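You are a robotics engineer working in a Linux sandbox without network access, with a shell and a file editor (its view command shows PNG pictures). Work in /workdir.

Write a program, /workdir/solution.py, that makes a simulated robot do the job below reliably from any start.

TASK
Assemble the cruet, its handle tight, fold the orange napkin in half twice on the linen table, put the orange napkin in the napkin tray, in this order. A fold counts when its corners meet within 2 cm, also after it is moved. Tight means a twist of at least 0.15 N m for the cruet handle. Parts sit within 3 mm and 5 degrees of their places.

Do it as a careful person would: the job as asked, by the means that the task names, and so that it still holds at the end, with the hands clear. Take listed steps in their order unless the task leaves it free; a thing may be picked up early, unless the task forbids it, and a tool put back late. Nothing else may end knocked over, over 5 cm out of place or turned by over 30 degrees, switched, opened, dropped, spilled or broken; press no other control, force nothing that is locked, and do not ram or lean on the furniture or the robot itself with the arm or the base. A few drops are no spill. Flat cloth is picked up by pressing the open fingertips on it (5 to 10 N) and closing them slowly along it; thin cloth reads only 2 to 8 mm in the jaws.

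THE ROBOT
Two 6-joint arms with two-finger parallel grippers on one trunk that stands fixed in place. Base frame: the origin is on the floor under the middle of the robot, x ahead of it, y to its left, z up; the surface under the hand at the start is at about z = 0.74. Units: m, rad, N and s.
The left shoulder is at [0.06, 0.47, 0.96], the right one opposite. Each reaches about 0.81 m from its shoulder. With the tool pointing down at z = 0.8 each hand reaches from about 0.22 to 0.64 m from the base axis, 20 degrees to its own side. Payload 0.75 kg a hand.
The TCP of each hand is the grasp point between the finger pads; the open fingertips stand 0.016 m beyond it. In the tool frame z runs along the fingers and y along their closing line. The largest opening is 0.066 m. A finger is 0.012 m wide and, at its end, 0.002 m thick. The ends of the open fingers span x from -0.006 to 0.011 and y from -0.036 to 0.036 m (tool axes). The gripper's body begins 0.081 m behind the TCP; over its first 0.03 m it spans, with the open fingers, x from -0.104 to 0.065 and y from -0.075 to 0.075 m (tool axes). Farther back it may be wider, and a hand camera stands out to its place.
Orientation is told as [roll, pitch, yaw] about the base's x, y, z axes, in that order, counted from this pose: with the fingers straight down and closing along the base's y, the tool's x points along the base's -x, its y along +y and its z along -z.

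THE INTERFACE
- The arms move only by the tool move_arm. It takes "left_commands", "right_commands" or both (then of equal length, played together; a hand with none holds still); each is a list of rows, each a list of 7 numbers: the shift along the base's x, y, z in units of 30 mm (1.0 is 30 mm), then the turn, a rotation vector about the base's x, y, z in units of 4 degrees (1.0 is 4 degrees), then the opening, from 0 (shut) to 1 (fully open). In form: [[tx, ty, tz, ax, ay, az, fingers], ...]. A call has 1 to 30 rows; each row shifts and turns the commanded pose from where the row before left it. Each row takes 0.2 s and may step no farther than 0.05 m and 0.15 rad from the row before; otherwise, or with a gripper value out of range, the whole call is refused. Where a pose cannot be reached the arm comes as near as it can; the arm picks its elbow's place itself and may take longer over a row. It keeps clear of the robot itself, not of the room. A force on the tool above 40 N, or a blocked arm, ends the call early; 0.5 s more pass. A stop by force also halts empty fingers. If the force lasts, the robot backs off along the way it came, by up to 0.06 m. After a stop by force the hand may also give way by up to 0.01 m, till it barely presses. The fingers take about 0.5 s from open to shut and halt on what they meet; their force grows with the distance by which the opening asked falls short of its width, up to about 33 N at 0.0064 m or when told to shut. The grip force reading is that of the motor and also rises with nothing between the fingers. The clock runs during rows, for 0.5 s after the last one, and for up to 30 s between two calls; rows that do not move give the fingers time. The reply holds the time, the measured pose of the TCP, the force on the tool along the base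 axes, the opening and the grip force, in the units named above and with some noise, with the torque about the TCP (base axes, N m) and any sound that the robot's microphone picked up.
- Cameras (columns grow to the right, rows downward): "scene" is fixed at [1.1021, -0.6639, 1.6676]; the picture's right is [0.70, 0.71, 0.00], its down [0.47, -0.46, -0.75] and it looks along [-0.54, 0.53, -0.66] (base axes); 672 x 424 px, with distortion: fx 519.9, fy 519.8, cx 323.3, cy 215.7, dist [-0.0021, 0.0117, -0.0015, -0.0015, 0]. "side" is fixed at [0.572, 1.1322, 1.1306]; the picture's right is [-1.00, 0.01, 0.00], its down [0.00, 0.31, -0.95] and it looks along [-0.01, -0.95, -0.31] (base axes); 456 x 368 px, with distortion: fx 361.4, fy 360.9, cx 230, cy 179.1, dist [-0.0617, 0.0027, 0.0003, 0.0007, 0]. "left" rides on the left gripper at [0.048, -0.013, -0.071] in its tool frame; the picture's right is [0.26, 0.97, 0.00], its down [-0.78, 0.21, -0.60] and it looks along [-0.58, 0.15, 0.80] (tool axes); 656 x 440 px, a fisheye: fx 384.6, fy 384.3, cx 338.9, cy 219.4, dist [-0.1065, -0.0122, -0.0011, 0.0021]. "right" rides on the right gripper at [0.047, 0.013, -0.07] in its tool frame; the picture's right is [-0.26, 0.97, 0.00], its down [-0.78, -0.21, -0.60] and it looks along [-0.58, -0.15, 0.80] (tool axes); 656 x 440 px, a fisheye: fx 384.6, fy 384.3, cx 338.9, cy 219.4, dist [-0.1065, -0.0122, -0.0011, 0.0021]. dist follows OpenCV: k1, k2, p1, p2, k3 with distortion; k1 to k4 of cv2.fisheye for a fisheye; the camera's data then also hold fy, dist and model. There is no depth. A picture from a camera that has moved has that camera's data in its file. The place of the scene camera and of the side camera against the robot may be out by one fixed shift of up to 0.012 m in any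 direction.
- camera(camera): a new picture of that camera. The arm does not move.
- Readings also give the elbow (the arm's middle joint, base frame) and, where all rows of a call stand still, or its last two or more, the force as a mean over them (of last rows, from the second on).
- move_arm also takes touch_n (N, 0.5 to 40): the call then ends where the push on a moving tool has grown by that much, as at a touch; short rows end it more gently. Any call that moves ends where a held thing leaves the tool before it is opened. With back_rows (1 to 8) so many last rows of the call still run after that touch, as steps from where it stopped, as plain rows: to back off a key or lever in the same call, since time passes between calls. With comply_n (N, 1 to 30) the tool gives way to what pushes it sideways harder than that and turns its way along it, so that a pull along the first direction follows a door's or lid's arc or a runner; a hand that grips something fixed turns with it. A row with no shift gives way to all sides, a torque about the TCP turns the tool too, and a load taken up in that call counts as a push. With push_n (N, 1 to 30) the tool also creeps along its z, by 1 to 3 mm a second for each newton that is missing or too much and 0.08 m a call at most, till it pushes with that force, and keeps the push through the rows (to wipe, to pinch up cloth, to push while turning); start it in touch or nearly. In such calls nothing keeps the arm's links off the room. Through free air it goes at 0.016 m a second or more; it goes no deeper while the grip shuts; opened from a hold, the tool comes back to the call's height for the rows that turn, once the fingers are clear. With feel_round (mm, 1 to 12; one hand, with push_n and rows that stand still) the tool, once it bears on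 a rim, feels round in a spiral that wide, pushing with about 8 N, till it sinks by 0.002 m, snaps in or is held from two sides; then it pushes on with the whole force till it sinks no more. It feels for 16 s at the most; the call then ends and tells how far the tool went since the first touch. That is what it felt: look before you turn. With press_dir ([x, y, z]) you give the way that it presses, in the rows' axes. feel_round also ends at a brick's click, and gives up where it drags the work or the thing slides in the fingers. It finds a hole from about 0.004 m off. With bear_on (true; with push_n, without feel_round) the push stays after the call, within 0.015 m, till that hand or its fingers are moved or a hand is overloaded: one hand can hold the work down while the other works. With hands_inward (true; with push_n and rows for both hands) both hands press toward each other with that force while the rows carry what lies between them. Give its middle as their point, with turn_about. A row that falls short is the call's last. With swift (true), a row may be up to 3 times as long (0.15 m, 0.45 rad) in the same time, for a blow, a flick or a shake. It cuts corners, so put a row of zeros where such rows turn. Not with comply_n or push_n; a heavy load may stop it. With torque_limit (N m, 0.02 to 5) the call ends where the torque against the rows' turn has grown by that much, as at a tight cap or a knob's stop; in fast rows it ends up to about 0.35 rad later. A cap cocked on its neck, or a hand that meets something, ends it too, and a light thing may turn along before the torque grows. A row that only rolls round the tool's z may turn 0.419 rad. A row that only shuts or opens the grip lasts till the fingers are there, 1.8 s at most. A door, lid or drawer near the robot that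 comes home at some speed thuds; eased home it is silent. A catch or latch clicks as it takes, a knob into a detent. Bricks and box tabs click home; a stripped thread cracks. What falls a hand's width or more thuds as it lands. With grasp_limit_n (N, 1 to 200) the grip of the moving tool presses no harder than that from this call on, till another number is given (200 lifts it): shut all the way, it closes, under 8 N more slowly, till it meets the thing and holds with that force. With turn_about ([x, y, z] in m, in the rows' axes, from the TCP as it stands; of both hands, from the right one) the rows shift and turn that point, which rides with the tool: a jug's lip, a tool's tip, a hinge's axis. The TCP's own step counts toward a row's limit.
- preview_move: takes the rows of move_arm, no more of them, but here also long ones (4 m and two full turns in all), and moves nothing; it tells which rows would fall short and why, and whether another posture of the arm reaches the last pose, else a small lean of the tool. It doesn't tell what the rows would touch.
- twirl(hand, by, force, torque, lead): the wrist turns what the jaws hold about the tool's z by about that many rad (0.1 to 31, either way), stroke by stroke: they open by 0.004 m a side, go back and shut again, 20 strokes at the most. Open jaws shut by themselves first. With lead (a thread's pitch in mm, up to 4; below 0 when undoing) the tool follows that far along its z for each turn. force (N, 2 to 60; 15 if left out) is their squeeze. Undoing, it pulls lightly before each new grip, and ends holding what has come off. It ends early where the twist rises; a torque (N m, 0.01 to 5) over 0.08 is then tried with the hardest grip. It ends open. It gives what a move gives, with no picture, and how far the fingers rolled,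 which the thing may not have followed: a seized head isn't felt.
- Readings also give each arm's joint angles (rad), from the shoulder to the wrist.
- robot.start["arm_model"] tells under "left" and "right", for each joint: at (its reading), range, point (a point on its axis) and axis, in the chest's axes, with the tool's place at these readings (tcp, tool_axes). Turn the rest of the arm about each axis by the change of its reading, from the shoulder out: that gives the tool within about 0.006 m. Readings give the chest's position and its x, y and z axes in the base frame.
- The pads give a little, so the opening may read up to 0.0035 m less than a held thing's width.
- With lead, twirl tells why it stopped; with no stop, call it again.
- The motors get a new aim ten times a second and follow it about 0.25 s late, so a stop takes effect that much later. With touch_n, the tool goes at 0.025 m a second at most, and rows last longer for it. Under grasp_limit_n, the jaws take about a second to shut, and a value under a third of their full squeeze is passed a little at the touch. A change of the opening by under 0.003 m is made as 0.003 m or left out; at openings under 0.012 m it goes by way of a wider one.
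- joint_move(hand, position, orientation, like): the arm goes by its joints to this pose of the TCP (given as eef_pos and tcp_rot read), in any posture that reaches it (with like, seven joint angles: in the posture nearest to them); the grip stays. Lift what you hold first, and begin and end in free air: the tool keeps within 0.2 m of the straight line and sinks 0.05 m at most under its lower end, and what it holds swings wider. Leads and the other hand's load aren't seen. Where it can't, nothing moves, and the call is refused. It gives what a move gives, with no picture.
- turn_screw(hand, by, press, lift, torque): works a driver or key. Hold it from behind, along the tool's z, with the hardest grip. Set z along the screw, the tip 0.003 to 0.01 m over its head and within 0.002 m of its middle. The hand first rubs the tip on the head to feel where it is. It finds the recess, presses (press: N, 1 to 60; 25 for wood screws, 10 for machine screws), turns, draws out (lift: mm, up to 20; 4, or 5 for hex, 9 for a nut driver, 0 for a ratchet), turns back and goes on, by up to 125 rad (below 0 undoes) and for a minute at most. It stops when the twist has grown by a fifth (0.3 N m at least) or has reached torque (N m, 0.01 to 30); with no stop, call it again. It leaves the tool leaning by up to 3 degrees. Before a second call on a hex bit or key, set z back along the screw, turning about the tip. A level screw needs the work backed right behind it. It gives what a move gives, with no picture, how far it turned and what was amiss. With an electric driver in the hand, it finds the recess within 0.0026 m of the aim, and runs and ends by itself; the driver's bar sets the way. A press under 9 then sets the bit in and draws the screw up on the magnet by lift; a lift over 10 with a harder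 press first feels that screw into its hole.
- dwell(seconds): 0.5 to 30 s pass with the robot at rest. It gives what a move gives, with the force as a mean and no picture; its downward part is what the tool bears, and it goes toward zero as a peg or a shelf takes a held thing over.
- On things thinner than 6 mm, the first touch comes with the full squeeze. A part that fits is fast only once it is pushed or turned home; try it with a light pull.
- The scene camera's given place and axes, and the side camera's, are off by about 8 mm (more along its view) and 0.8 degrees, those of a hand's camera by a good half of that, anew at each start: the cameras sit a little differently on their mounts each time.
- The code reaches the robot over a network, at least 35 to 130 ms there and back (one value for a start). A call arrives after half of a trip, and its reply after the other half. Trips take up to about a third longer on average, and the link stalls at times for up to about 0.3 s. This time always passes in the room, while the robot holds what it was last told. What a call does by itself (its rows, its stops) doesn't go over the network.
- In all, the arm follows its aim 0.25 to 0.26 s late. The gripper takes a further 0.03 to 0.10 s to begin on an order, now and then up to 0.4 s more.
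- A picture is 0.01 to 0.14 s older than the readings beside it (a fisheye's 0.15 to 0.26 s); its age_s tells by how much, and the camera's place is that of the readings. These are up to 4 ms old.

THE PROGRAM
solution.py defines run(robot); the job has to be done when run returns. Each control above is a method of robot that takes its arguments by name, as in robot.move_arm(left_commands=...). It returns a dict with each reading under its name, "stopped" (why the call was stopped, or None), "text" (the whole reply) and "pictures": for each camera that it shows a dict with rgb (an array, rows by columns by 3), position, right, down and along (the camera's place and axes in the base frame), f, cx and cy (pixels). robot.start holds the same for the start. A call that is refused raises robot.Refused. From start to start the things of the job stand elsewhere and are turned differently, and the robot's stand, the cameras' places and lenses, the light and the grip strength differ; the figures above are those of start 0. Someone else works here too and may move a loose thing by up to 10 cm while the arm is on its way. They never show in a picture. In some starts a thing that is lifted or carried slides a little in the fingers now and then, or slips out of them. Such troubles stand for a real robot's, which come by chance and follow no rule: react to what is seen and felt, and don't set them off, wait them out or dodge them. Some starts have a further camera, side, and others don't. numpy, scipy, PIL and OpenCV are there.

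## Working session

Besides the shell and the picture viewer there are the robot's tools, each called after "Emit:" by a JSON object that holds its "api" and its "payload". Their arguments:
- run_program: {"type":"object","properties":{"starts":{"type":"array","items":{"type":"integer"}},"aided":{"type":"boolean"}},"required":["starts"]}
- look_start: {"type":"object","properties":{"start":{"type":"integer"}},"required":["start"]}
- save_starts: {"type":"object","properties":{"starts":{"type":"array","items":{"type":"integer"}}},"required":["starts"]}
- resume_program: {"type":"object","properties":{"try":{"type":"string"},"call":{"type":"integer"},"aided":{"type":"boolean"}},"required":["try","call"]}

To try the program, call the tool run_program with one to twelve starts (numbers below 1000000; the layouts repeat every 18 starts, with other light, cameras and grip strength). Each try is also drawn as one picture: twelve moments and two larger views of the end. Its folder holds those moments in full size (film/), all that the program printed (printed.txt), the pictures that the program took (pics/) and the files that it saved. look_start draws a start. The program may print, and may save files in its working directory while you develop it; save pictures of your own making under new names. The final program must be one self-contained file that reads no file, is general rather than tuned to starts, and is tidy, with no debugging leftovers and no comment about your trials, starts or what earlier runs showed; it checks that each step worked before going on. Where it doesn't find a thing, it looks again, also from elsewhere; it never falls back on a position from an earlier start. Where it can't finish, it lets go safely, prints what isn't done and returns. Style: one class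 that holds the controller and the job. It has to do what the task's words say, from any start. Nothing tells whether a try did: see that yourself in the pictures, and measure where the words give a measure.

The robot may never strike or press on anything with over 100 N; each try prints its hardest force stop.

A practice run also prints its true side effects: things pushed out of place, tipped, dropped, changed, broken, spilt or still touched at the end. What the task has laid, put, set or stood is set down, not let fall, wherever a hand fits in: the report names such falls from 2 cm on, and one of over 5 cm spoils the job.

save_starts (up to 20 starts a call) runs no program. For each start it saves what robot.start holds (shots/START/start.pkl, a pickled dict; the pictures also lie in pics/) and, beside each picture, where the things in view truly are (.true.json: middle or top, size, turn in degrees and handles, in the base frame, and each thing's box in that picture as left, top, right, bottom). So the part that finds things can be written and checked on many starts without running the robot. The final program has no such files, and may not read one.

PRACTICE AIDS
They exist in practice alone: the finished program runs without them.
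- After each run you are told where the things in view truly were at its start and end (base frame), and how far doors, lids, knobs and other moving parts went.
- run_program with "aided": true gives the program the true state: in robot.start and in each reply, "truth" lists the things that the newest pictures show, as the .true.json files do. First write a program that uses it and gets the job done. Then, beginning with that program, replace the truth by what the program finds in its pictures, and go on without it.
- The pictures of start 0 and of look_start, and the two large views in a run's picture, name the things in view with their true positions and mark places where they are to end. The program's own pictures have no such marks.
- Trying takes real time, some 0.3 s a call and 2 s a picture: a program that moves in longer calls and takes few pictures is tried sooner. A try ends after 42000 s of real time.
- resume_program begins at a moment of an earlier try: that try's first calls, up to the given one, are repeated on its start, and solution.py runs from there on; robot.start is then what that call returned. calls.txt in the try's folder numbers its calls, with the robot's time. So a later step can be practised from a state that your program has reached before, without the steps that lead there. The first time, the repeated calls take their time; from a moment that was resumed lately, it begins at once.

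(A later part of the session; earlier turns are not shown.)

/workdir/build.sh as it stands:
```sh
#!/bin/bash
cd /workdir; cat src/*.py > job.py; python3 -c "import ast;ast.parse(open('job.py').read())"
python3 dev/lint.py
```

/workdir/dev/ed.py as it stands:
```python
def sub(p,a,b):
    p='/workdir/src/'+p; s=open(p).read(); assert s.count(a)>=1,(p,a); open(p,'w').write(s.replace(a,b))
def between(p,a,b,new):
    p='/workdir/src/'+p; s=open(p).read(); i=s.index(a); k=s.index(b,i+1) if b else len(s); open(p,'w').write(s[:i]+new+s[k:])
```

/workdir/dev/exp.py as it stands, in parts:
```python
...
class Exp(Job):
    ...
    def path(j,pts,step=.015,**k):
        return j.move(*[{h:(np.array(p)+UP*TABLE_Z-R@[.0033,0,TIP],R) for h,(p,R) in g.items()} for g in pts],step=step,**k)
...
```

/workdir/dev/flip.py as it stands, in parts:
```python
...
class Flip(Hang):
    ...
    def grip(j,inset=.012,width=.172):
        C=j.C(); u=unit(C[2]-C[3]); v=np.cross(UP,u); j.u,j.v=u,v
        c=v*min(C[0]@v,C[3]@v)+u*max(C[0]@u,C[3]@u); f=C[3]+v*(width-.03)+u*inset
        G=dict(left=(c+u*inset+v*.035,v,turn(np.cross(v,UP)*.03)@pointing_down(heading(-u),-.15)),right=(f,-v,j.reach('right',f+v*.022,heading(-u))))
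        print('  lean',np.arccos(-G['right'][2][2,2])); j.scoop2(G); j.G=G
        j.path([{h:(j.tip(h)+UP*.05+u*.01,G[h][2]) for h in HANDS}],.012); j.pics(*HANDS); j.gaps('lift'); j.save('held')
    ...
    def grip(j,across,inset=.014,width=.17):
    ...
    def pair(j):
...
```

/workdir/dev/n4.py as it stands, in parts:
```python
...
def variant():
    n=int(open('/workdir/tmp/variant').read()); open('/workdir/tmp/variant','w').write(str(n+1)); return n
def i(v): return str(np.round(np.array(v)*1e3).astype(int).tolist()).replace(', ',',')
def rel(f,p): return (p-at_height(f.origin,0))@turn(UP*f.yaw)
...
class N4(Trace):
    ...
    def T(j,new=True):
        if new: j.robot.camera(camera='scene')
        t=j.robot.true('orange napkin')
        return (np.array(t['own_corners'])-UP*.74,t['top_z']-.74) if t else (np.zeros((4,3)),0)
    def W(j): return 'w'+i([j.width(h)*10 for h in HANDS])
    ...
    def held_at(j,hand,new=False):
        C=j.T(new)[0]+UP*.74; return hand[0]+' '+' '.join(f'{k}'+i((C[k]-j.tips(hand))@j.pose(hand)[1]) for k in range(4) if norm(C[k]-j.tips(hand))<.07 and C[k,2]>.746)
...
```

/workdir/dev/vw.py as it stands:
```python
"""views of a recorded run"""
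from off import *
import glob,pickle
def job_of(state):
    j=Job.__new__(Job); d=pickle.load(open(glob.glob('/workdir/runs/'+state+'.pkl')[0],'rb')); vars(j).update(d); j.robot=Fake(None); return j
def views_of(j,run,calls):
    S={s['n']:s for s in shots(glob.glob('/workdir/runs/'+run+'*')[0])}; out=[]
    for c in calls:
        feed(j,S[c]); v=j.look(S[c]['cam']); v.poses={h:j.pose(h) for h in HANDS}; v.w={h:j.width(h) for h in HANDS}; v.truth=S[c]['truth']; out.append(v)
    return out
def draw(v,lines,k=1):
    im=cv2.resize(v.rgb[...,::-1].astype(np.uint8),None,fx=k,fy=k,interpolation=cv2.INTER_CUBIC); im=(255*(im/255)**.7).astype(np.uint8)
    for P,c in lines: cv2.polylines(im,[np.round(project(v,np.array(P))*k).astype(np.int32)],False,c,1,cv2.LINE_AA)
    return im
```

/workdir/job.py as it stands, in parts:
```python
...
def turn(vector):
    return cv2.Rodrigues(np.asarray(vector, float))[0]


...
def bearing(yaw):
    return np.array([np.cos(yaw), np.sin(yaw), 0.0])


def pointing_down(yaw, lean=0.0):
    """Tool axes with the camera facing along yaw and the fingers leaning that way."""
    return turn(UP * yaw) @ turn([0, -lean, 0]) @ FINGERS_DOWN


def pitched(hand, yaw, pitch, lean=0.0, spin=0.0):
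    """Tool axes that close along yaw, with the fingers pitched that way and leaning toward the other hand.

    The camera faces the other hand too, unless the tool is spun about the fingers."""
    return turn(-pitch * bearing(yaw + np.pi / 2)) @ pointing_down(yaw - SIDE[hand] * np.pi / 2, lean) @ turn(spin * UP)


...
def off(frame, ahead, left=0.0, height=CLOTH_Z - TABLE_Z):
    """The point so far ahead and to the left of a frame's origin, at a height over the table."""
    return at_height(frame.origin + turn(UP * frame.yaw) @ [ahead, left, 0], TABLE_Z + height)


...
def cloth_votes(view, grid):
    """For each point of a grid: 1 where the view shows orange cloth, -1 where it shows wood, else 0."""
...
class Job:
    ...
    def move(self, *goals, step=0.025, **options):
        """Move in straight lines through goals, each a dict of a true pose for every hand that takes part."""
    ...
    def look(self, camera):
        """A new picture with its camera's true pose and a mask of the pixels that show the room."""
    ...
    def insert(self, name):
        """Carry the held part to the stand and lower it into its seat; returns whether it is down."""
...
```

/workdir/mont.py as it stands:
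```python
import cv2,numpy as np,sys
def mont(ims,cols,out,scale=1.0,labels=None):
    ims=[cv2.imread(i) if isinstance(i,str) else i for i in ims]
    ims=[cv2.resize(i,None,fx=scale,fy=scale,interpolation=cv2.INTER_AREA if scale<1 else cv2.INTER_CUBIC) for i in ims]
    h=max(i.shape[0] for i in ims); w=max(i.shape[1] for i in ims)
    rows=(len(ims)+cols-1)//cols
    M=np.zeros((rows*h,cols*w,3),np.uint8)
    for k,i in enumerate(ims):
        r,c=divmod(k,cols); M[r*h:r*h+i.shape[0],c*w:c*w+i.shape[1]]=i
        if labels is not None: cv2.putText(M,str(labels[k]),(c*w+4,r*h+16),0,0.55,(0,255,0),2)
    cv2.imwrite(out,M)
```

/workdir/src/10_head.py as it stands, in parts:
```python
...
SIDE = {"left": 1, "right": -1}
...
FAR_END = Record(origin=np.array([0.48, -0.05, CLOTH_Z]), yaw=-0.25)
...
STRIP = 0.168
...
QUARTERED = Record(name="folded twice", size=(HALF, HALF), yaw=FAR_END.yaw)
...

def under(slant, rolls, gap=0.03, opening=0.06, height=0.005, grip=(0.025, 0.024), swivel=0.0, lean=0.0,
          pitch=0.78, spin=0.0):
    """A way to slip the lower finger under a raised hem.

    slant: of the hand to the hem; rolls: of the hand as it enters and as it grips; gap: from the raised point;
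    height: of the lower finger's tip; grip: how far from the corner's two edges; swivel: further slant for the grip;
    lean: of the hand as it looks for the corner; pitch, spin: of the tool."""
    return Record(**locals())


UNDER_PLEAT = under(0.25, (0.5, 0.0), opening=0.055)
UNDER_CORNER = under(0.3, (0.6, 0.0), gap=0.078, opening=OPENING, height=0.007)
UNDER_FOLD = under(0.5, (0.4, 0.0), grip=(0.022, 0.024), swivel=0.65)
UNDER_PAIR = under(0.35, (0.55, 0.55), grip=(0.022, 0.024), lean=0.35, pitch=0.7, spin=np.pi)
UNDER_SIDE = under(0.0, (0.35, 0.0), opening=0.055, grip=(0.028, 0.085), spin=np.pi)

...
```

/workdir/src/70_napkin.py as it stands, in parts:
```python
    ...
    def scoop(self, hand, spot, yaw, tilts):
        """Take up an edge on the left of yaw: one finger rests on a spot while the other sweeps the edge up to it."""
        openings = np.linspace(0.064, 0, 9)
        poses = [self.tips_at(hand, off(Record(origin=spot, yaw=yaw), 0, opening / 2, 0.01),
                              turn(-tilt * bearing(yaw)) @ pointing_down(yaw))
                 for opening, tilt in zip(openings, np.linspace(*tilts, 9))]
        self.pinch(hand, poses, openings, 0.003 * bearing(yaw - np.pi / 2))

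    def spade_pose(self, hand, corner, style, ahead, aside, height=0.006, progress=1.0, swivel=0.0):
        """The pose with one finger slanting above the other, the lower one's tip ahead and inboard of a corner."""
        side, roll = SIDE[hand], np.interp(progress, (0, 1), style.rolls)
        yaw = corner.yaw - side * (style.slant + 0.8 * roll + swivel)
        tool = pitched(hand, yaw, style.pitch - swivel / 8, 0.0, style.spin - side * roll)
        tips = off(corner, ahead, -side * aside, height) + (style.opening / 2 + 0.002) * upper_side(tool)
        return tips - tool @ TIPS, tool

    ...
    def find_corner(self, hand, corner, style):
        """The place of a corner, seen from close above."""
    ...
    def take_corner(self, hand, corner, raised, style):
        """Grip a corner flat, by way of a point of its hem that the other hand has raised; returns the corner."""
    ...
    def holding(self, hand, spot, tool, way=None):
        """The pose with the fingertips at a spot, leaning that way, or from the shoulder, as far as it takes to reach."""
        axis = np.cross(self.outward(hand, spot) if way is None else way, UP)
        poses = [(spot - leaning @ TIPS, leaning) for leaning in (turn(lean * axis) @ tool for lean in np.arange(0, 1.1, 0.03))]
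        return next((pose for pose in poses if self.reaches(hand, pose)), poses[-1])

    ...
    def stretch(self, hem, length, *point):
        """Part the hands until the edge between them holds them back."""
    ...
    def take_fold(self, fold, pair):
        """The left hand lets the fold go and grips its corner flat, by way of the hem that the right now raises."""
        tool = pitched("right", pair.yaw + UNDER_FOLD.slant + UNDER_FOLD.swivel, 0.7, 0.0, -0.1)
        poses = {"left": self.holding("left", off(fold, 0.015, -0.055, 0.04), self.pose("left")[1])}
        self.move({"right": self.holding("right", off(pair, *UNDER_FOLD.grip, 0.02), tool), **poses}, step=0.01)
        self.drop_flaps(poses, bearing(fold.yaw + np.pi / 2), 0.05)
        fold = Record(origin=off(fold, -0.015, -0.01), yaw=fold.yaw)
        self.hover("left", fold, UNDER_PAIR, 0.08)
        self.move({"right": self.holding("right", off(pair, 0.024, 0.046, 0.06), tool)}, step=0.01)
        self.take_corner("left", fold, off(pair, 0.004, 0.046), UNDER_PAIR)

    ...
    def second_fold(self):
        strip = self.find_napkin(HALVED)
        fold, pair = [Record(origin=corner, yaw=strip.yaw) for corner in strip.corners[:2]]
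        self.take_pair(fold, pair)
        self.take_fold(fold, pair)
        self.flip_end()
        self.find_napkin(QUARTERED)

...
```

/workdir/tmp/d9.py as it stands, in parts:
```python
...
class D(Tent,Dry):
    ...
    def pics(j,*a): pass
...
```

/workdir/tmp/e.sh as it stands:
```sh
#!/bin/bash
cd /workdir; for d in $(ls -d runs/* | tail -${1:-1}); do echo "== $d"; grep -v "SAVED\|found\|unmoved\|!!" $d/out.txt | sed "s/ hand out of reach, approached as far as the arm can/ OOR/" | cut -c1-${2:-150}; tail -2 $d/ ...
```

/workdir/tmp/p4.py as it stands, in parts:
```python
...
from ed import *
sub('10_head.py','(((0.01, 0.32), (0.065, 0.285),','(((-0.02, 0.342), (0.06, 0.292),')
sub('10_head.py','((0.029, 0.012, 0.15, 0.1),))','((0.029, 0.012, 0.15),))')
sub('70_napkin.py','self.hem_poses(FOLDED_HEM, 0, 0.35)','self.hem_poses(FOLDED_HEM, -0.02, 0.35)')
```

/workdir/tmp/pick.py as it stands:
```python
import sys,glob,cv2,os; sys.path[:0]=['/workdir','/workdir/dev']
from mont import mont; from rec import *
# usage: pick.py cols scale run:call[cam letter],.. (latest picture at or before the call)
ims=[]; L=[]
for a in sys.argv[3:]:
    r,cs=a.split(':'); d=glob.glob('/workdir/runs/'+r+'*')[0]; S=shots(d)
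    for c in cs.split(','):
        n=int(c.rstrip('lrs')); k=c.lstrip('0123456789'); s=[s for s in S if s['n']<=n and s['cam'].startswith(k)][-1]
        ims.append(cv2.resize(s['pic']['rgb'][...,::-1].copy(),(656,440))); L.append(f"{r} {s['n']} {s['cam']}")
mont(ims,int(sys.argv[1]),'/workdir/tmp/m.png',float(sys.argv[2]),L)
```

Emit:
{"api": "resume_program", "payload": {"try": "154_start20", "call": 316, "aided": true}}

```text
start 20: the program ran to its end; ended at 670 s after 101 calls; force stops 0; side effects: none; picture: runs/173_start20/film.png
truly, at the start (base frame, m): salt pot middle [0.355, -0.272, 0.775], turned -90.0 degrees; pepper pot middle [0.355, -0.342, 0.775], turned -90.0 degrees; oregano pot middle [0.433, -0.45, 0.775], turned -90.0 degrees; mustard pot middle [0.352, -0.418, 0.775], turned -90.0 degrees; cruet column middle [0.5, -0.45, 0.771], turned -90.0 degrees; cruet handle middle [0.55, -0.42, 0.764], turned -90.0 degrees; orange napkin middle [0.46, -0.042, 0.741], its own corners [[0.285, 0.139, 0.741], [0.283, -0.217, 0.741], [0.634, -0.219, 0.741], [0.637, 0.128, 0.741]], 97% lying open; linen table top [0.545, -0.02, 0.74], turned -90.0 degrees; napkin tray top [0.445, 0.32, 0.745], turned -90.0 degrees
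truly, at the end (base frame, m): salt pot middle [0.523, -0.359, 0.787], turned -147.0 degrees; pepper pot middle [0.522, -0.294, 0.787], turned -111.0 degrees; oregano pot middle [0.457, -0.294, 0.787], turned -106.0 degrees; mustard pot middle [0.456, -0.361, 0.787], turned -66.0 degrees; cruet column middle [0.489, -0.327, 0.783], turned -92.0 degrees; cruet handle middle [0.489, -0.327, 0.831], turned -58.0 degrees; orange napkin middle [0.486, -0.058, 0.742], its own corners [[0.293, -0.052, 0.742], [0.615, -0.203, 0.742], [0.617, -0.207, 0.741], [0.292, -0.065, 0.741]], 49% lying open; linen table top [0.545, -0.02, 0.74], turned -90.0 degrees; napkin tray top [0.445, 0.32, 0.745], turned -90.0 degrees; napkin tray middle [0.445, 0.32, 0.755], turned -90.0 degrees; cruet stand middle [0.489, -0.327, 0.783], turned -90.0 degrees; cruet tray middle [0.445, -0.36, 0.746], turned -90.0 degrees
```

```bash
cd /workdir && tmp/e.sh 2
```

```text
== runs/172_start28
[314] fit 1.11 moved [2,3] 25 true
[322] shut w[53,399] l 
[326] fit 1.09 moved [-9,0] -125 true 0[5,-4] 3[4,-5]
329 right w[49,598] 69 [5,-4,2] [4,-5,1]
332 right w[49,598] 69 [8,-3,1] [6,-1,1]
335 right w[49,598] 69 [19,-17,5] [14,-15,2]
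[335] FAIL set_down test
[340] ## after 0-3[2,1] 1-2[0,5] z [2,2,1,1] gap 5 top 14
[348] fit 1.08 moved [0,0] 100 true
[357] shut w[54,598] l 
[361] fit 1.04 moved [-14,20] -225 true 0[5,-5] 3[4,-5]
364 right w[29,598] 42 [6,-18,1] [4,-15,1]
367 right w[29,598] 42 [10,-24,1] [8,-11,1]
370 right w[29,598] 42 [11,-29,5] [7,-21,1]
[370] FAIL set_down test
  ** [372] stopped in row 6 (left hand): the force on the tool changed by as much as was asked; the commanded pose now li
[375] ## after 0-3[1,-1] 1-2[-2,6] z [1,2,1,1] gap 7 top 29
[383] fit 0.76 moved [7,7] -25 true
[392] shut w[39,598] l 
[396] fit 1.03 moved [-9,17] -300 true 0[3,-5] 3[3,-3]
399 right w[37,598] 23 [3,-5,1] [3,-3,1]
402 right w[37,598] 23 [16,4,2] [3,0,1]
405 right w[37,598] 23 [20,5,1] [4,2,1]
[405] FAIL set_down test
  ** [407] stopped in row 3 (left hand): the force on the tool changed by as much as was asked; the commanded pose now li
[410] ## after 0-3[1,-2] 1-2[-4,6] z [2,2,1,1] gap 7 top 30
== runs/173_start20
[324] fit 1.08 moved [-3,4] 25 true
[331] shut w[24,396] l 
[335] fit 1.10 moved [-2,-19] 50 true 0[2,-5] 3[0,-6]
338 right w[24,596] 87 [2,-5,2] [0,-6,1]
341 right w[24,596] 87 [3,-5,3] [1,-4,2]
344 right w[24,596] 87 [15,-13,28] [16,-14,26]
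[344] FAIL set_down test
  ** [346] stopped in row 4 (left hand): the force on the tool changed by as much as was asked; the commanded pose now li
[349] ## after 0-3[3,2] 1-2[2,4] z [2,1,1,1] gap 4 top 14
[357] fit 0.99 moved [-4,3] 100 true
[365] shut w[28,596] l 
[369] fit 1.10 moved [-8,-1] -100 true 0[3,7] 3[2,-5]
372 right w[28,596] 64 [3,7,2] [1,-4,1]
375 right w[28,596] 64 [6,10,2] [3,-2,1]
378 right w[28,596] 64 [5,2,2] [4,-10,1]
[378] FAIL set_down test
  ** [380] stopped in row 6 (left hand): the force on the tool changed by as much as was asked; the commanded pose now li
[383] ## after 0-3[-3,9] 1-2[-1,4] z [2,1,1,1] gap 10 top 29
[391] fit 0.76 moved [19,-4] -75 true
[399] shut w[76,596] l 
[403] fit 1.11 moved [-5,-7] -125 true 0[-1,7] 3[2,-7]
406 right w[76,596] 51 [-1,8,5] [2,-5,2]
409 right w[76,596] 51 [8,-2,20] [6,-9,7]
412 right w[76,596] 51 [12,-3,29] [17,-16,22]
[412] FAIL set_down test
  ** [414] stopped in row 4 (left hand): the force on the tool changed by as much as was asked; the commanded pose now li
[417] ## after 0-3[-6,11] 1-2[-4,2] z [2,2,1,1] gap 13 top 27
```

```bash
cd /workdir && rm -f tmp/m.png; python3 tmp/pick.py 4 0.62 172:328,329,332,335 173:337,338,341,344 173:371,372,375,378
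```

```text
(no output)
```

View /workdir/tmp/m.png

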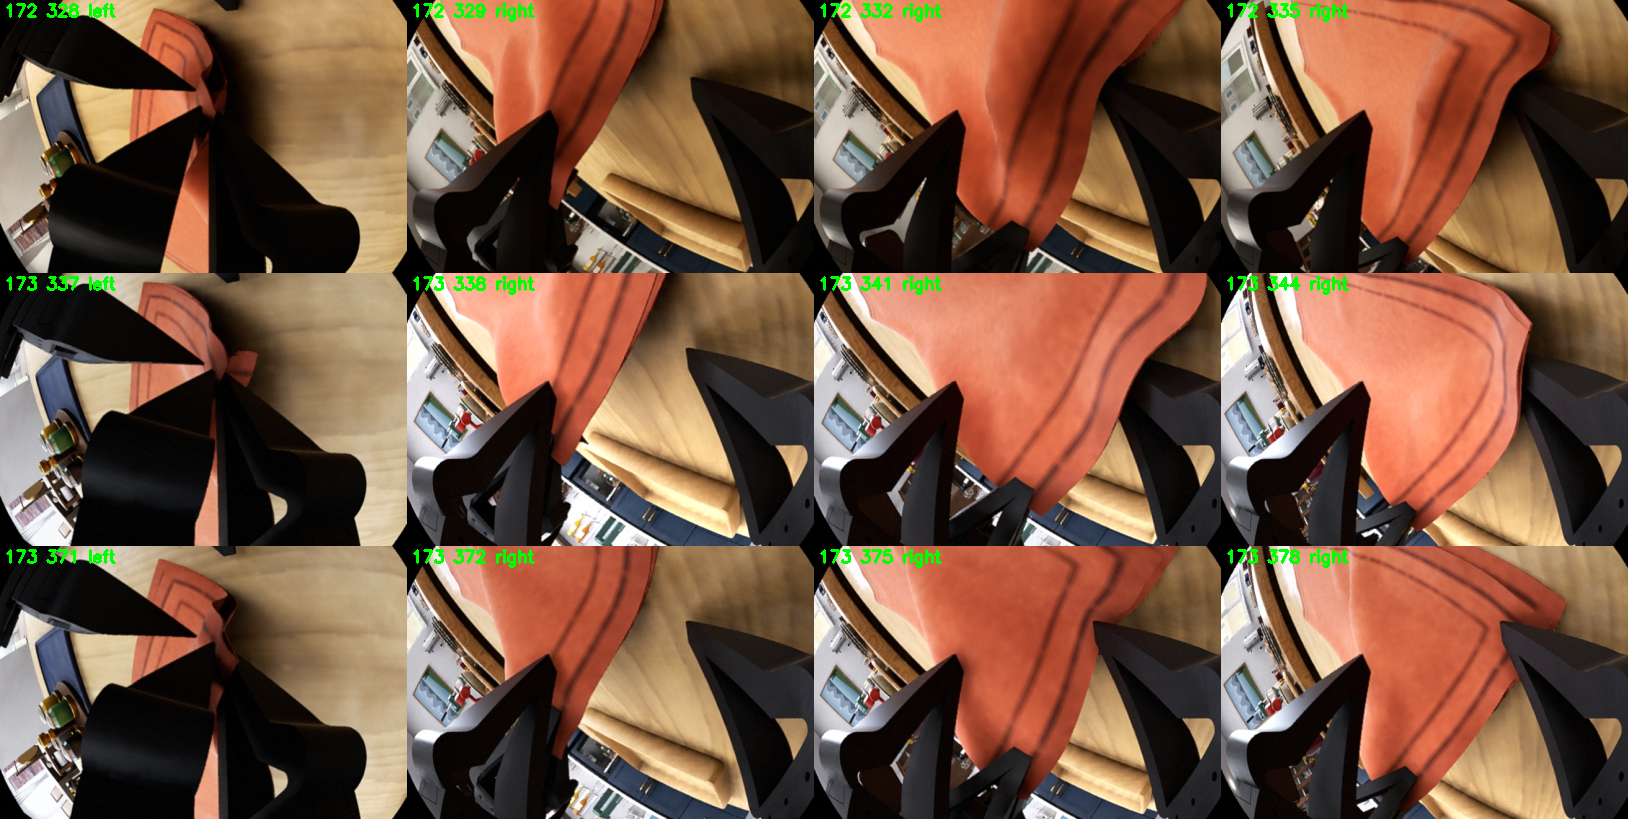

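```bash
cd /workdir; rm -f tmp/m.png; python3 - <<'E'
import sys,re; sys.path[:0]=['/workdir','/workdir/dev']
from vw import *; from mont import mont
j=job_of('172_start28/e326'); V=views_of(j,'172_start28',[328,326]); c=j.corner
print(V[0].axes.round(2),V[0].place.round(3),V[0].poses['left'][1].round(2))
L=[([off(c,0,y) for y in np.linspace(0,.17,20)],(255,0,0)),([off(c,x,0) for x in np.linspace(0,.35,20)],(0,255,0))]
mont([draw(v,L) for v in V],2,'/workdir/tmp/m.png',1.1,['l','r'])
E
```

```text
[[ 0.2  0.9  0.3]
 [ 0.8 -0.0 -0.6]
 [-0.5  0.4 -0.8]] [ 0.4  0.1  0.9] [[-0.8  0.5 -0.3]
 [ 0.6  0.7 -0.5]
 [-0.0 -0.5 -0.8]]
```

View /workdir/tmp/m.png

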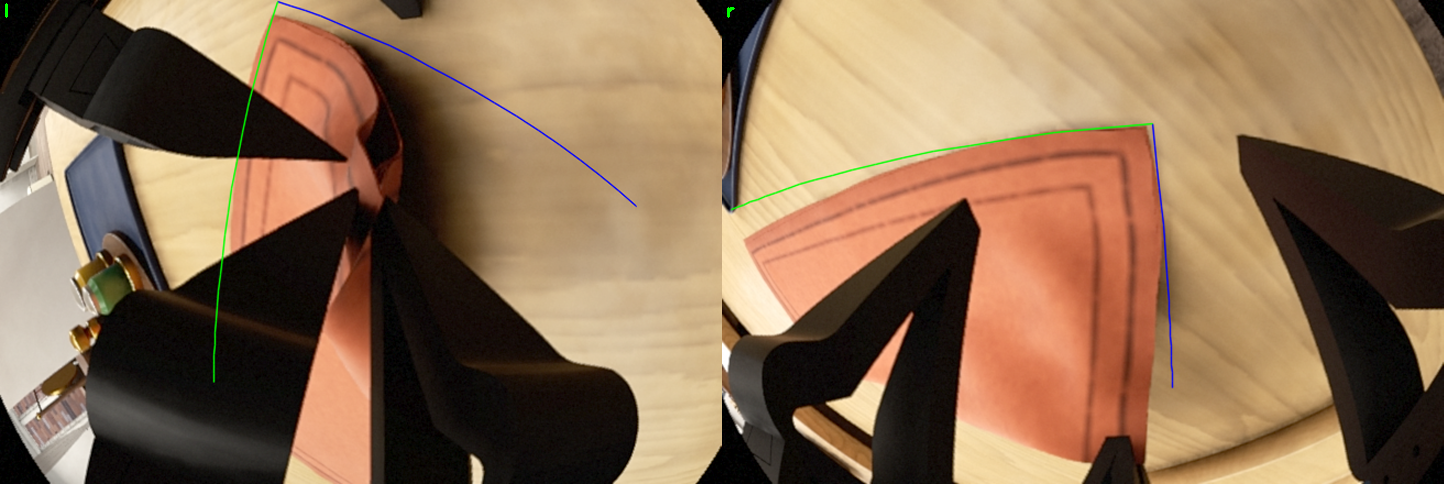

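```bash
cd /workdir && python3 - <<'E'
import sys; sys.path.insert(0,'dev')
from ed import *
sub('70_napkin.py','''        side, roll = SIDE[hand], np.interp(progress, (0, 1), style.rolls)
        yaw = corner.yaw - side * (style.slant + 0.8 * roll + swivel)
        tool = pitched(hand, yaw, style.pitch - swivel / 8, 0.0, style.spin - side * roll)
''','''        side, (slant, roll) = SIDE[hand], [np.interp(progress, (0, 1), angles) for angles in (style.slants, style.rolls)]
        tool = pitched(hand, corner.yaw - side * (slant + swivel), style.pitch - swivel / 8, 0.0, style.spin - side * roll)
''')
sub('70_napkin.py','UNDER_FOLD.slant +','UNDER_FOLD.slants[1] +')
sub('10_head.py','def under(slant,','def under(slants,')
sub('10_head.py','slant: of the hand to the hem; rolls: of the hand as it enters and as it grips;','slants, rolls: of the hand against the hem, as it enters and as it grips;')
sub('10_head.py','under(0.25, (0.5','under((0.65, 0.25), (0.5')
sub('10_head.py','under(0.3, (0.6','under((0.78, 0.3), (0.6')
sub('10_head.py','under(0.5, (0.4, 0.0), grip','under((0.7, 0.5), (0.8, 0.0), gap=0.008, height=0.007, grip')
sub('10_head.py','under(0.35, (0.55','under((0.79, 0.79), (0.55')
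sub('10_head.py','under(0.0, (0.35','under((0.28, 0.0), (0.35')
E
./build.sh; cat > dev/x2.py <<'E'
from n4 import *
class X(N4):
    depth=.048; tilts=(.0,.03); lean=.55; top=(.023,-.07,.06)
    def slip_under(j,h,c,style,entry):
        j.arms[h].opening=style.opening
        G=[{h:j.spade_pose(h,c,style,*p)} for p in ((-0.02, entry - 0.008, 0.035, 0), (-0.022, entry, style.height, 0), (0.018, entry, style.height, 0),(0.018, max(entry - 0.04, style.grip[1]), 0.006, 0.67), style.grip)]
        for g,s in ((G[:2],.025),(G[2:3],.01),(G[3:],.01)):
            j.move(*g,step=s); j.pics('left','right'); print(j.robot.n,h,j.W(),i(entry),*[i(x) for x in rel(c,j.T(False)[0])[[0,3]]])
    def take_pair(self, fold, pair):
        fold.origin = self.find_corner("left", fold, UNDER_PAIR)
        self.scoop("left", off(fold, 0.017, -self.depth), fold.yaw, self.tilts)
        top = off(fold, *self.top)
        self.move({"left": self.holding("left", top, turn(-self.lean * bearing(fold.yaw)) @ pointing_down(fold.yaw))}, step=0.015)
        A=np.arange(0,.16,.002); v=cloth_votes(self.look('left'),np.array([[off(fold,x,-a,.005) for a in A] for x in (.005,.015,.025,.04)]))
        print(self.robot.n,'foot',i([A[r>0].min(initial=1) for r in v]),'wood',i([A[r<0].max(initial=0) for r in v]))
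        pair.origin = self.take_corner("right", pair, top - 0.02 * bearing(fold.yaw), UNDER_FOLD).origin
    def flip_end(j): j.stretch(FAR_END, STRIP, -0.17, 0.09, 0.2, 0.42); j.pics('left','right'); print(j.robot.n,'span',i(j.span),j.held_at('right'))
    def find_napkin(j,s): return s is QUARTERED or super().find_napkin(s)
E
cat > solution.py <<'E'
import sys; sys.path[:0]=['/workdir/dev']
from x2 import *
def run(robot):
    v=variant(); j=X(robot,['154_start28/fold1','154_start20/fold1'][v%2]); j.stage=1
    if v>1: j.lean=.8; j.top=(.023,-.064,.058)
    j.second_fold()
E
echo 0 > tmp/variant
```

```text
(no output)
```

Emit:
{"api": "resume_program", "payload": {"try": "154_start28", "call": 306, "aided": true}}

```text
start 28: the program ran to its end; ended at 598 s after 62 calls; force stops 0; side effects: dinner napkin is still touched; picture: runs/174_start28/film.png
truly, at the start (base frame, m): salt pot middle [0.355, -0.272, 0.775], turned -90.0 degrees; pepper pot middle [0.355, -0.342, 0.775], turned -90.0 degrees; oregano pot middle [0.433, -0.45, 0.775], turned -90.0 degrees; mustard pot middle [0.352, -0.418, 0.775], turned -90.0 degrees; cruet column middle [0.5, -0.45, 0.771], turned -90.0 degrees; cruet handle middle [0.55, -0.42, 0.764], turned -90.0 degrees; orange napkin middle [0.39, -0.033, 0.741], its own corners [[0.222, 0.154, 0.741], [0.206, -0.201, 0.741], [0.557, -0.216, 0.741], [0.573, 0.13, 0.741]], 98% lying open; linen table top [0.545, -0.02, 0.74], turned -90.0 degrees; napkin tray top [0.445, 0.32, 0.745], turned -90.0 degrees; cruet tray middle [0.445, -0.36, 0.746], turned -90.0 degrees; cruet stand middle [0.489, -0.324, 0.783], turned -90.0 degrees; napkin tray middle [0.445, 0.32, 0.755], turned -90.0 degrees
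truly, at the end (base frame, m): salt pot middle [0.523, -0.352, 0.787], turned -149.0 degrees; pepper pot middle [0.522, -0.286, 0.787], turned -110.0 degrees; oregano pot middle [0.456, -0.287, 0.787], turned -104.0 degrees; mustard pot middle [0.458, -0.353, 0.787], turned -65.0 degrees; cruet column middle [0.49, -0.32, 0.783], turned -97.0 degrees; cruet handle middle [0.49, -0.32, 0.831], turned -55.0 degrees; orange napkin middle [0.424, -0.051, 0.766], its own corners [[0.286, -0.079, 0.861], [0.554, -0.183, 0.742], [0.555, -0.188, 0.741], [0.285, -0.08, 0.861]], 43% lying open; linen table top [0.545, -0.02, 0.74], turned -90.0 degrees; napkin tray top [0.445, 0.32, 0.745], turned -90.0 degrees; napkin tray middle [0.445, 0.32, 0.755], turned -90.0 degrees; cruet stand middle [0.49, -0.32, 0.783], turned -89.0 degrees; cruet tray middle [0.447, -0.359, 0.746], turned -90.0 degrees
```

Emit:
{"api": "resume_program", "payload": {"try": "154_start20", "call": 316, "aided": true}}

```text
start 20: the program ran to its end; ended at 609 s after 64 calls; force stops 0; side effects: dinner napkin is still touched; picture: runs/175_start20/film.png
truly, at the start (base frame, m): salt pot middle [0.355, -0.272, 0.775], turned -90.0 degrees; pepper pot middle [0.355, -0.342, 0.775], turned -90.0 degrees; oregano pot middle [0.433, -0.45, 0.775], turned -90.0 degrees; mustard pot middle [0.352, -0.418, 0.775], turned -90.0 degrees; cruet column middle [0.5, -0.45, 0.771], turned -90.0 degrees; cruet handle middle [0.55, -0.42, 0.764], turned -90.0 degrees; orange napkin middle [0.46, -0.042, 0.741], its own corners [[0.285, 0.139, 0.741], [0.283, -0.217, 0.741], [0.634, -0.219, 0.741], [0.637, 0.128, 0.741]], 97% lying open; linen table top [0.545, -0.02,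 0.74], turned -90.0 degrees; napkin tray top [0.445, 0.32, 0.745], turned -90.0 degrees
truly, at the end (base frame, m): salt pot middle [0.523, -0.359, 0.787], turned -147.0 degrees; pepper pot middle [0.522, -0.294, 0.787], turned -111.0 degrees; oregano pot middle [0.457, -0.294, 0.787], turned -106.0 degrees; mustard pot middle [0.456, -0.361, 0.787], turned -66.0 degrees; cruet column middle [0.489, -0.327, 0.783], turned -92.0 degrees; cruet handle middle [0.489, -0.327, 0.831], turned -58.0 degrees; orange napkin middle [0.43, -0.052, 0.765], its own corners [[0.288, -0.085, 0.858], [0.57, -0.18, 0.742], [0.569, -0.183, 0.741], [0.286, -0.084, 0.855]], 43% lying open; linen table top [0.545, -0.02, 0.74], turned -90.0 degrees; napkin tray top [0.445, 0.32, 0.745], turned -90.0 degrees; napkin tray middle [0.445, 0.32, 0.755], turned -90.0 degrees; cruet stand middle [0.489, -0.327, 0.783], turned -90.0 degrees; cruet tray middle [0.445, -0.36, 0.746], turned -90.0 degrees
```

Emit:
{"api": "resume_program", "payload": {"try": "154_start28", "call": 306, "aided": true}}

```text
start 28: the program ran to its end; ended at 597 s after 61 calls; force stops 0; side effects: dinner napkin is still touched; picture: runs/176_start28/film.png
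truly, at the start (base frame, m): salt pot middle [0.355, -0.272, 0.775], turned -90.0 degrees; pepper pot middle [0.355, -0.342, 0.775], turned -90.0 degrees; oregano pot middle [0.433, -0.45, 0.775], turned -90.0 degrees; mustard pot middle [0.352, -0.418, 0.775], turned -90.0 degrees; cruet column middle [0.5, -0.45, 0.771], turned -90.0 degrees; cruet handle middle [0.55, -0.42, 0.764], turned -90.0 degrees; orange napkin middle [0.39, -0.033, 0.741], its own corners [[0.222, 0.154, 0.741], [0.206, -0.201, 0.741], [0.557, -0.216, 0.741], [0.573, 0.13, 0.741]], 98% lying open; linen table top [0.545, -0.02, 0.74], turned -90.0 degrees; napkin tray top [0.445, 0.32, 0.745], turned -90.0 degrees; cruet tray middle [0.445, -0.36, 0.746], turned -90.0 degrees; cruet stand middle [0.489, -0.324, 0.783], turned -90.0 degrees; napkin tray middle [0.445, 0.32, 0.755], turned -90.0 degrees
truly, at the end (base frame, m): salt pot middle [0.523, -0.352, 0.787], turned -149.0 degrees; pepper pot middle [0.522, -0.286, 0.787], turned -110.0 degrees; oregano pot middle [0.456, -0.287, 0.787], turned -104.0 degrees; mustard pot middle [0.458, -0.353, 0.787], turned -65.0 degrees; cruet column middle [0.49, -0.32, 0.783], turned -97.0 degrees; cruet handle middle [0.49, -0.32, 0.831], turned -55.0 degrees; orange napkin middle [0.423, -0.052, 0.765], its own corners [[0.288, -0.073, 0.861], [0.553, -0.185, 0.742], [0.554, -0.19, 0.741], [0.287, -0.076, 0.859]], 43% lying open; linen table top [0.545, -0.02, 0.74], turned -90.0 degrees; napkin tray top [0.445, 0.32, 0.745], turned -90.0 degrees; napkin tray middle [0.445, 0.32, 0.755], turned -90.0 degrees; cruet stand middle [0.49, -0.32, 0.783], turned -89.0 degrees; cruet tray middle [0.447, -0.359, 0.746], turned -90.0 degrees
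```

Emit:
{"api": "resume_program", "payload": {"try": "154_start20", "call": 316, "aided": true}}

```text
start 20: the program ran to its end; ended at 608 s after 62 calls; force stops 0; side effects: dinner napkin is still touched; picture: runs/177_start20/film.png
truly, at the start (base frame, m): salt pot middle [0.355, -0.272, 0.775], turned -90.0 degrees; pepper pot middle [0.355, -0.342, 0.775], turned -90.0 degrees; oregano pot middle [0.433, -0.45, 0.775], turned -90.0 degrees; mustard pot middle [0.352, -0.418, 0.775], turned -90.0 degrees; cruet column middle [0.5, -0.45, 0.771], turned -90.0 degrees; cruet handle middle [0.55, -0.42, 0.764], turned -90.0 degrees; orange napkin middle [0.46, -0.042, 0.741], its own corners [[0.285, 0.139, 0.741], [0.283, -0.217, 0.741], [0.634, -0.219, 0.741], [0.637, 0.128, 0.741]], 97% lying open; linen table top [0.545, -0.02, 0.74], turned -90.0 degrees; napkin tray top [0.445, 0.32, 0.745], turned -90.0 degrees
truly, at the end (base frame, m): salt pot middle [0.523, -0.359, 0.787], turned -147.0 degrees; pepper pot middle [0.522, -0.294, 0.787], turned -111.0 degrees; oregano pot middle [0.457, -0.294, 0.787], turned -106.0 degrees; mustard pot middle [0.456, -0.361, 0.787], turned -66.0 degrees; cruet column middle [0.489, -0.327, 0.783], turned -92.0 degrees; cruet handle middle [0.489, -0.327, 0.831], turned -58.0 degrees; orange napkin middle [0.424, -0.053, 0.765], its own corners [[0.289, -0.077, 0.861], [0.559, -0.185, 0.742], [0.559, -0.188, 0.741], [0.285, -0.079, 0.861]], 43% lying open; linen table top [0.545, -0.02, 0.74], turned -90.0 degrees; napkin tray top [0.445, 0.32, 0.745], turned -90.0 degrees; napkin tray middle [0.445, 0.32, 0.755], turned -90.0 degrees; cruet stand middle [0.489, -0.327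, 0.783], turned -90.0 degrees; cruet tray middle [0.445, -0.36, 0.746], turned -90.0 degrees
```

```bash
cd /workdir && tmp/e.sh 4 | grep -v "^[0-9]* left\|drop"
```

```text
== runs/174_start28
[314] fit 1.11 moved [3,2] 50 true
[322] shut w[60,399] l 
325 foot [128,114,104,84] wood [110,78,66,60]
[327] fit 1.07 moved [-9,5] -175 true 0[5,-5] 3[4,-6]
330 right w[58,598] 86 [4,-9,2] [3,-9,1]
333 right w[58,598] 86 [5,-10,1] [3,-9,1]
336 right w[58,598] 86 [12,-26,14] [10,-26,7]
[339] margin 28 moved 13 tip [22,25,8] 0[15,-11,25] 3[17,-13,23]
[341] shut w[58,19] r 0[0,5,-36] 3[3,5,-36]
[350] fit 1.09 moved [-7,-3] 50 true
[360] margin 22 moved 0 tip [22,-25,8]
[361] shut w[20,19] l 
368 span 120 r 0[5,2,-34] 3[6,3,-35]
== runs/175_start20
[324] fit 1.08 moved [-3,4] 25 true
[332] shut w[32,396] l 
335 foot [126,116,106,94] wood [110,92,84,74]
[337] fit 1.07 moved [-7,-3] -75 true 0[6,-6] 3[2,-2]
340 right w[32,596] 95 [6,-6,1] [2,-2,1]
343 right w[32,596] 95 [6,-6,1] [1,-1,1]
346 right w[32,596] 95 [14,-22,17] [13,-21,13]
[349] margin 19 moved 11 tip [22,25,9] 0[16,-5,26] 3[16,-4,26]
[351] shut w[32,20] r 0[1,4,-30] 3[1,5,-28]
[360] fit 0.97 moved [-6,-10] 150 true
[372] margin 25 moved -12 tip [21,-25,6]
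[373] shut w[20,20] l 
380 span 128 r 0[2,0,-30] 3[2,3,-27]
== runs/176_start28
[314] fit 1.10 moved [2,3] 50 true
[322] shut w[58,399] l 
325 foot [130,122,120,94] wood [112,74,62,56]
[327] fit 1.12 moved [-8,-5] -75 true 0[4,-5] 3[3,-6]
330 right w[36,598] 103 [3,-4,2] [3,-5,1]
333 right w[36,598] 103 [3,-4,2] [3,-5,1]
336 right w[36,598] 103 [15,-13,25] [17,-15,22]
[339] margin 22 moved 6 tip [22,24,8] 0[14,-4,26] 3[15,-6,25]
[341] shut w[34,20] r 0[-6,4,-31] 3[-1,5,-31]
[350] fit 1.10 moved [0,-2] 50 true
[360] margin 24 moved 0 tip [21,-25,8]
[361] shut w[20,19] l 
367 span 120 r 0[-4,2,-30] 3[-1,2,-30]
== runs/177_start20
[324] fit 1.07 moved [-3,4] 25 true
[332] shut w[84,396] l 
335 foot [124,122,112,106] wood [106,76,70,62]
[337] fit 1.10 moved [-2,-8] -50 true 0[2,-4] 3[0,-5]
340 right w[36,596] 106 [1,-1,2] [-1,-2,1]
343 right w[36,596] 106 [1,1,2] [-1,0,1]
346 right w[36,596] 106 [14,-10,30] [14,-12,29]
[347] margin 27 moved 0 tip [24,23,9] 0[14,-10,30] 3[14,-12,29]
[349] shut w[36,20] r 0[-4,2,-35] 3[-3,6,-36]
[358] fit 1.02 moved [-3,-9] 75 true
[370] margin 26 moved -6 tip [23,-26,7]
[371] shut w[20,20] l 
378 span 121 r 0[-1,-1,-33] 3[1,2,-35]
```

```bash
cd /workdir; rm -f tmp/m.png; python3 - <<'E'
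import sys,re; sys.path[:0]=['/workdir','/workdir/dev']
from vw import *; from mont import mont
ims=[]
for r,n in (('170_start28',347),('171_start20',354),('176_start28',353)):
    j=job_of(r+'/pair'); v=views_of(j,r,[n])[0]; c=j.args[1]
    L=[([off(c,0,y) for y in np.linspace(0,.1,20)],(255,0,0)),([off(c,x,0) for x in np.linspace(0,.1,20)],(0,255,0)),([off(c,0,.025),off(c,.025,.025),off(c,.025,0)],(0,255,255))]
    ims.append(draw(v,L))
mont(ims,3,'/workdir/tmp/m.png',.7,['','',''])
E
```

```text
(no output)
```

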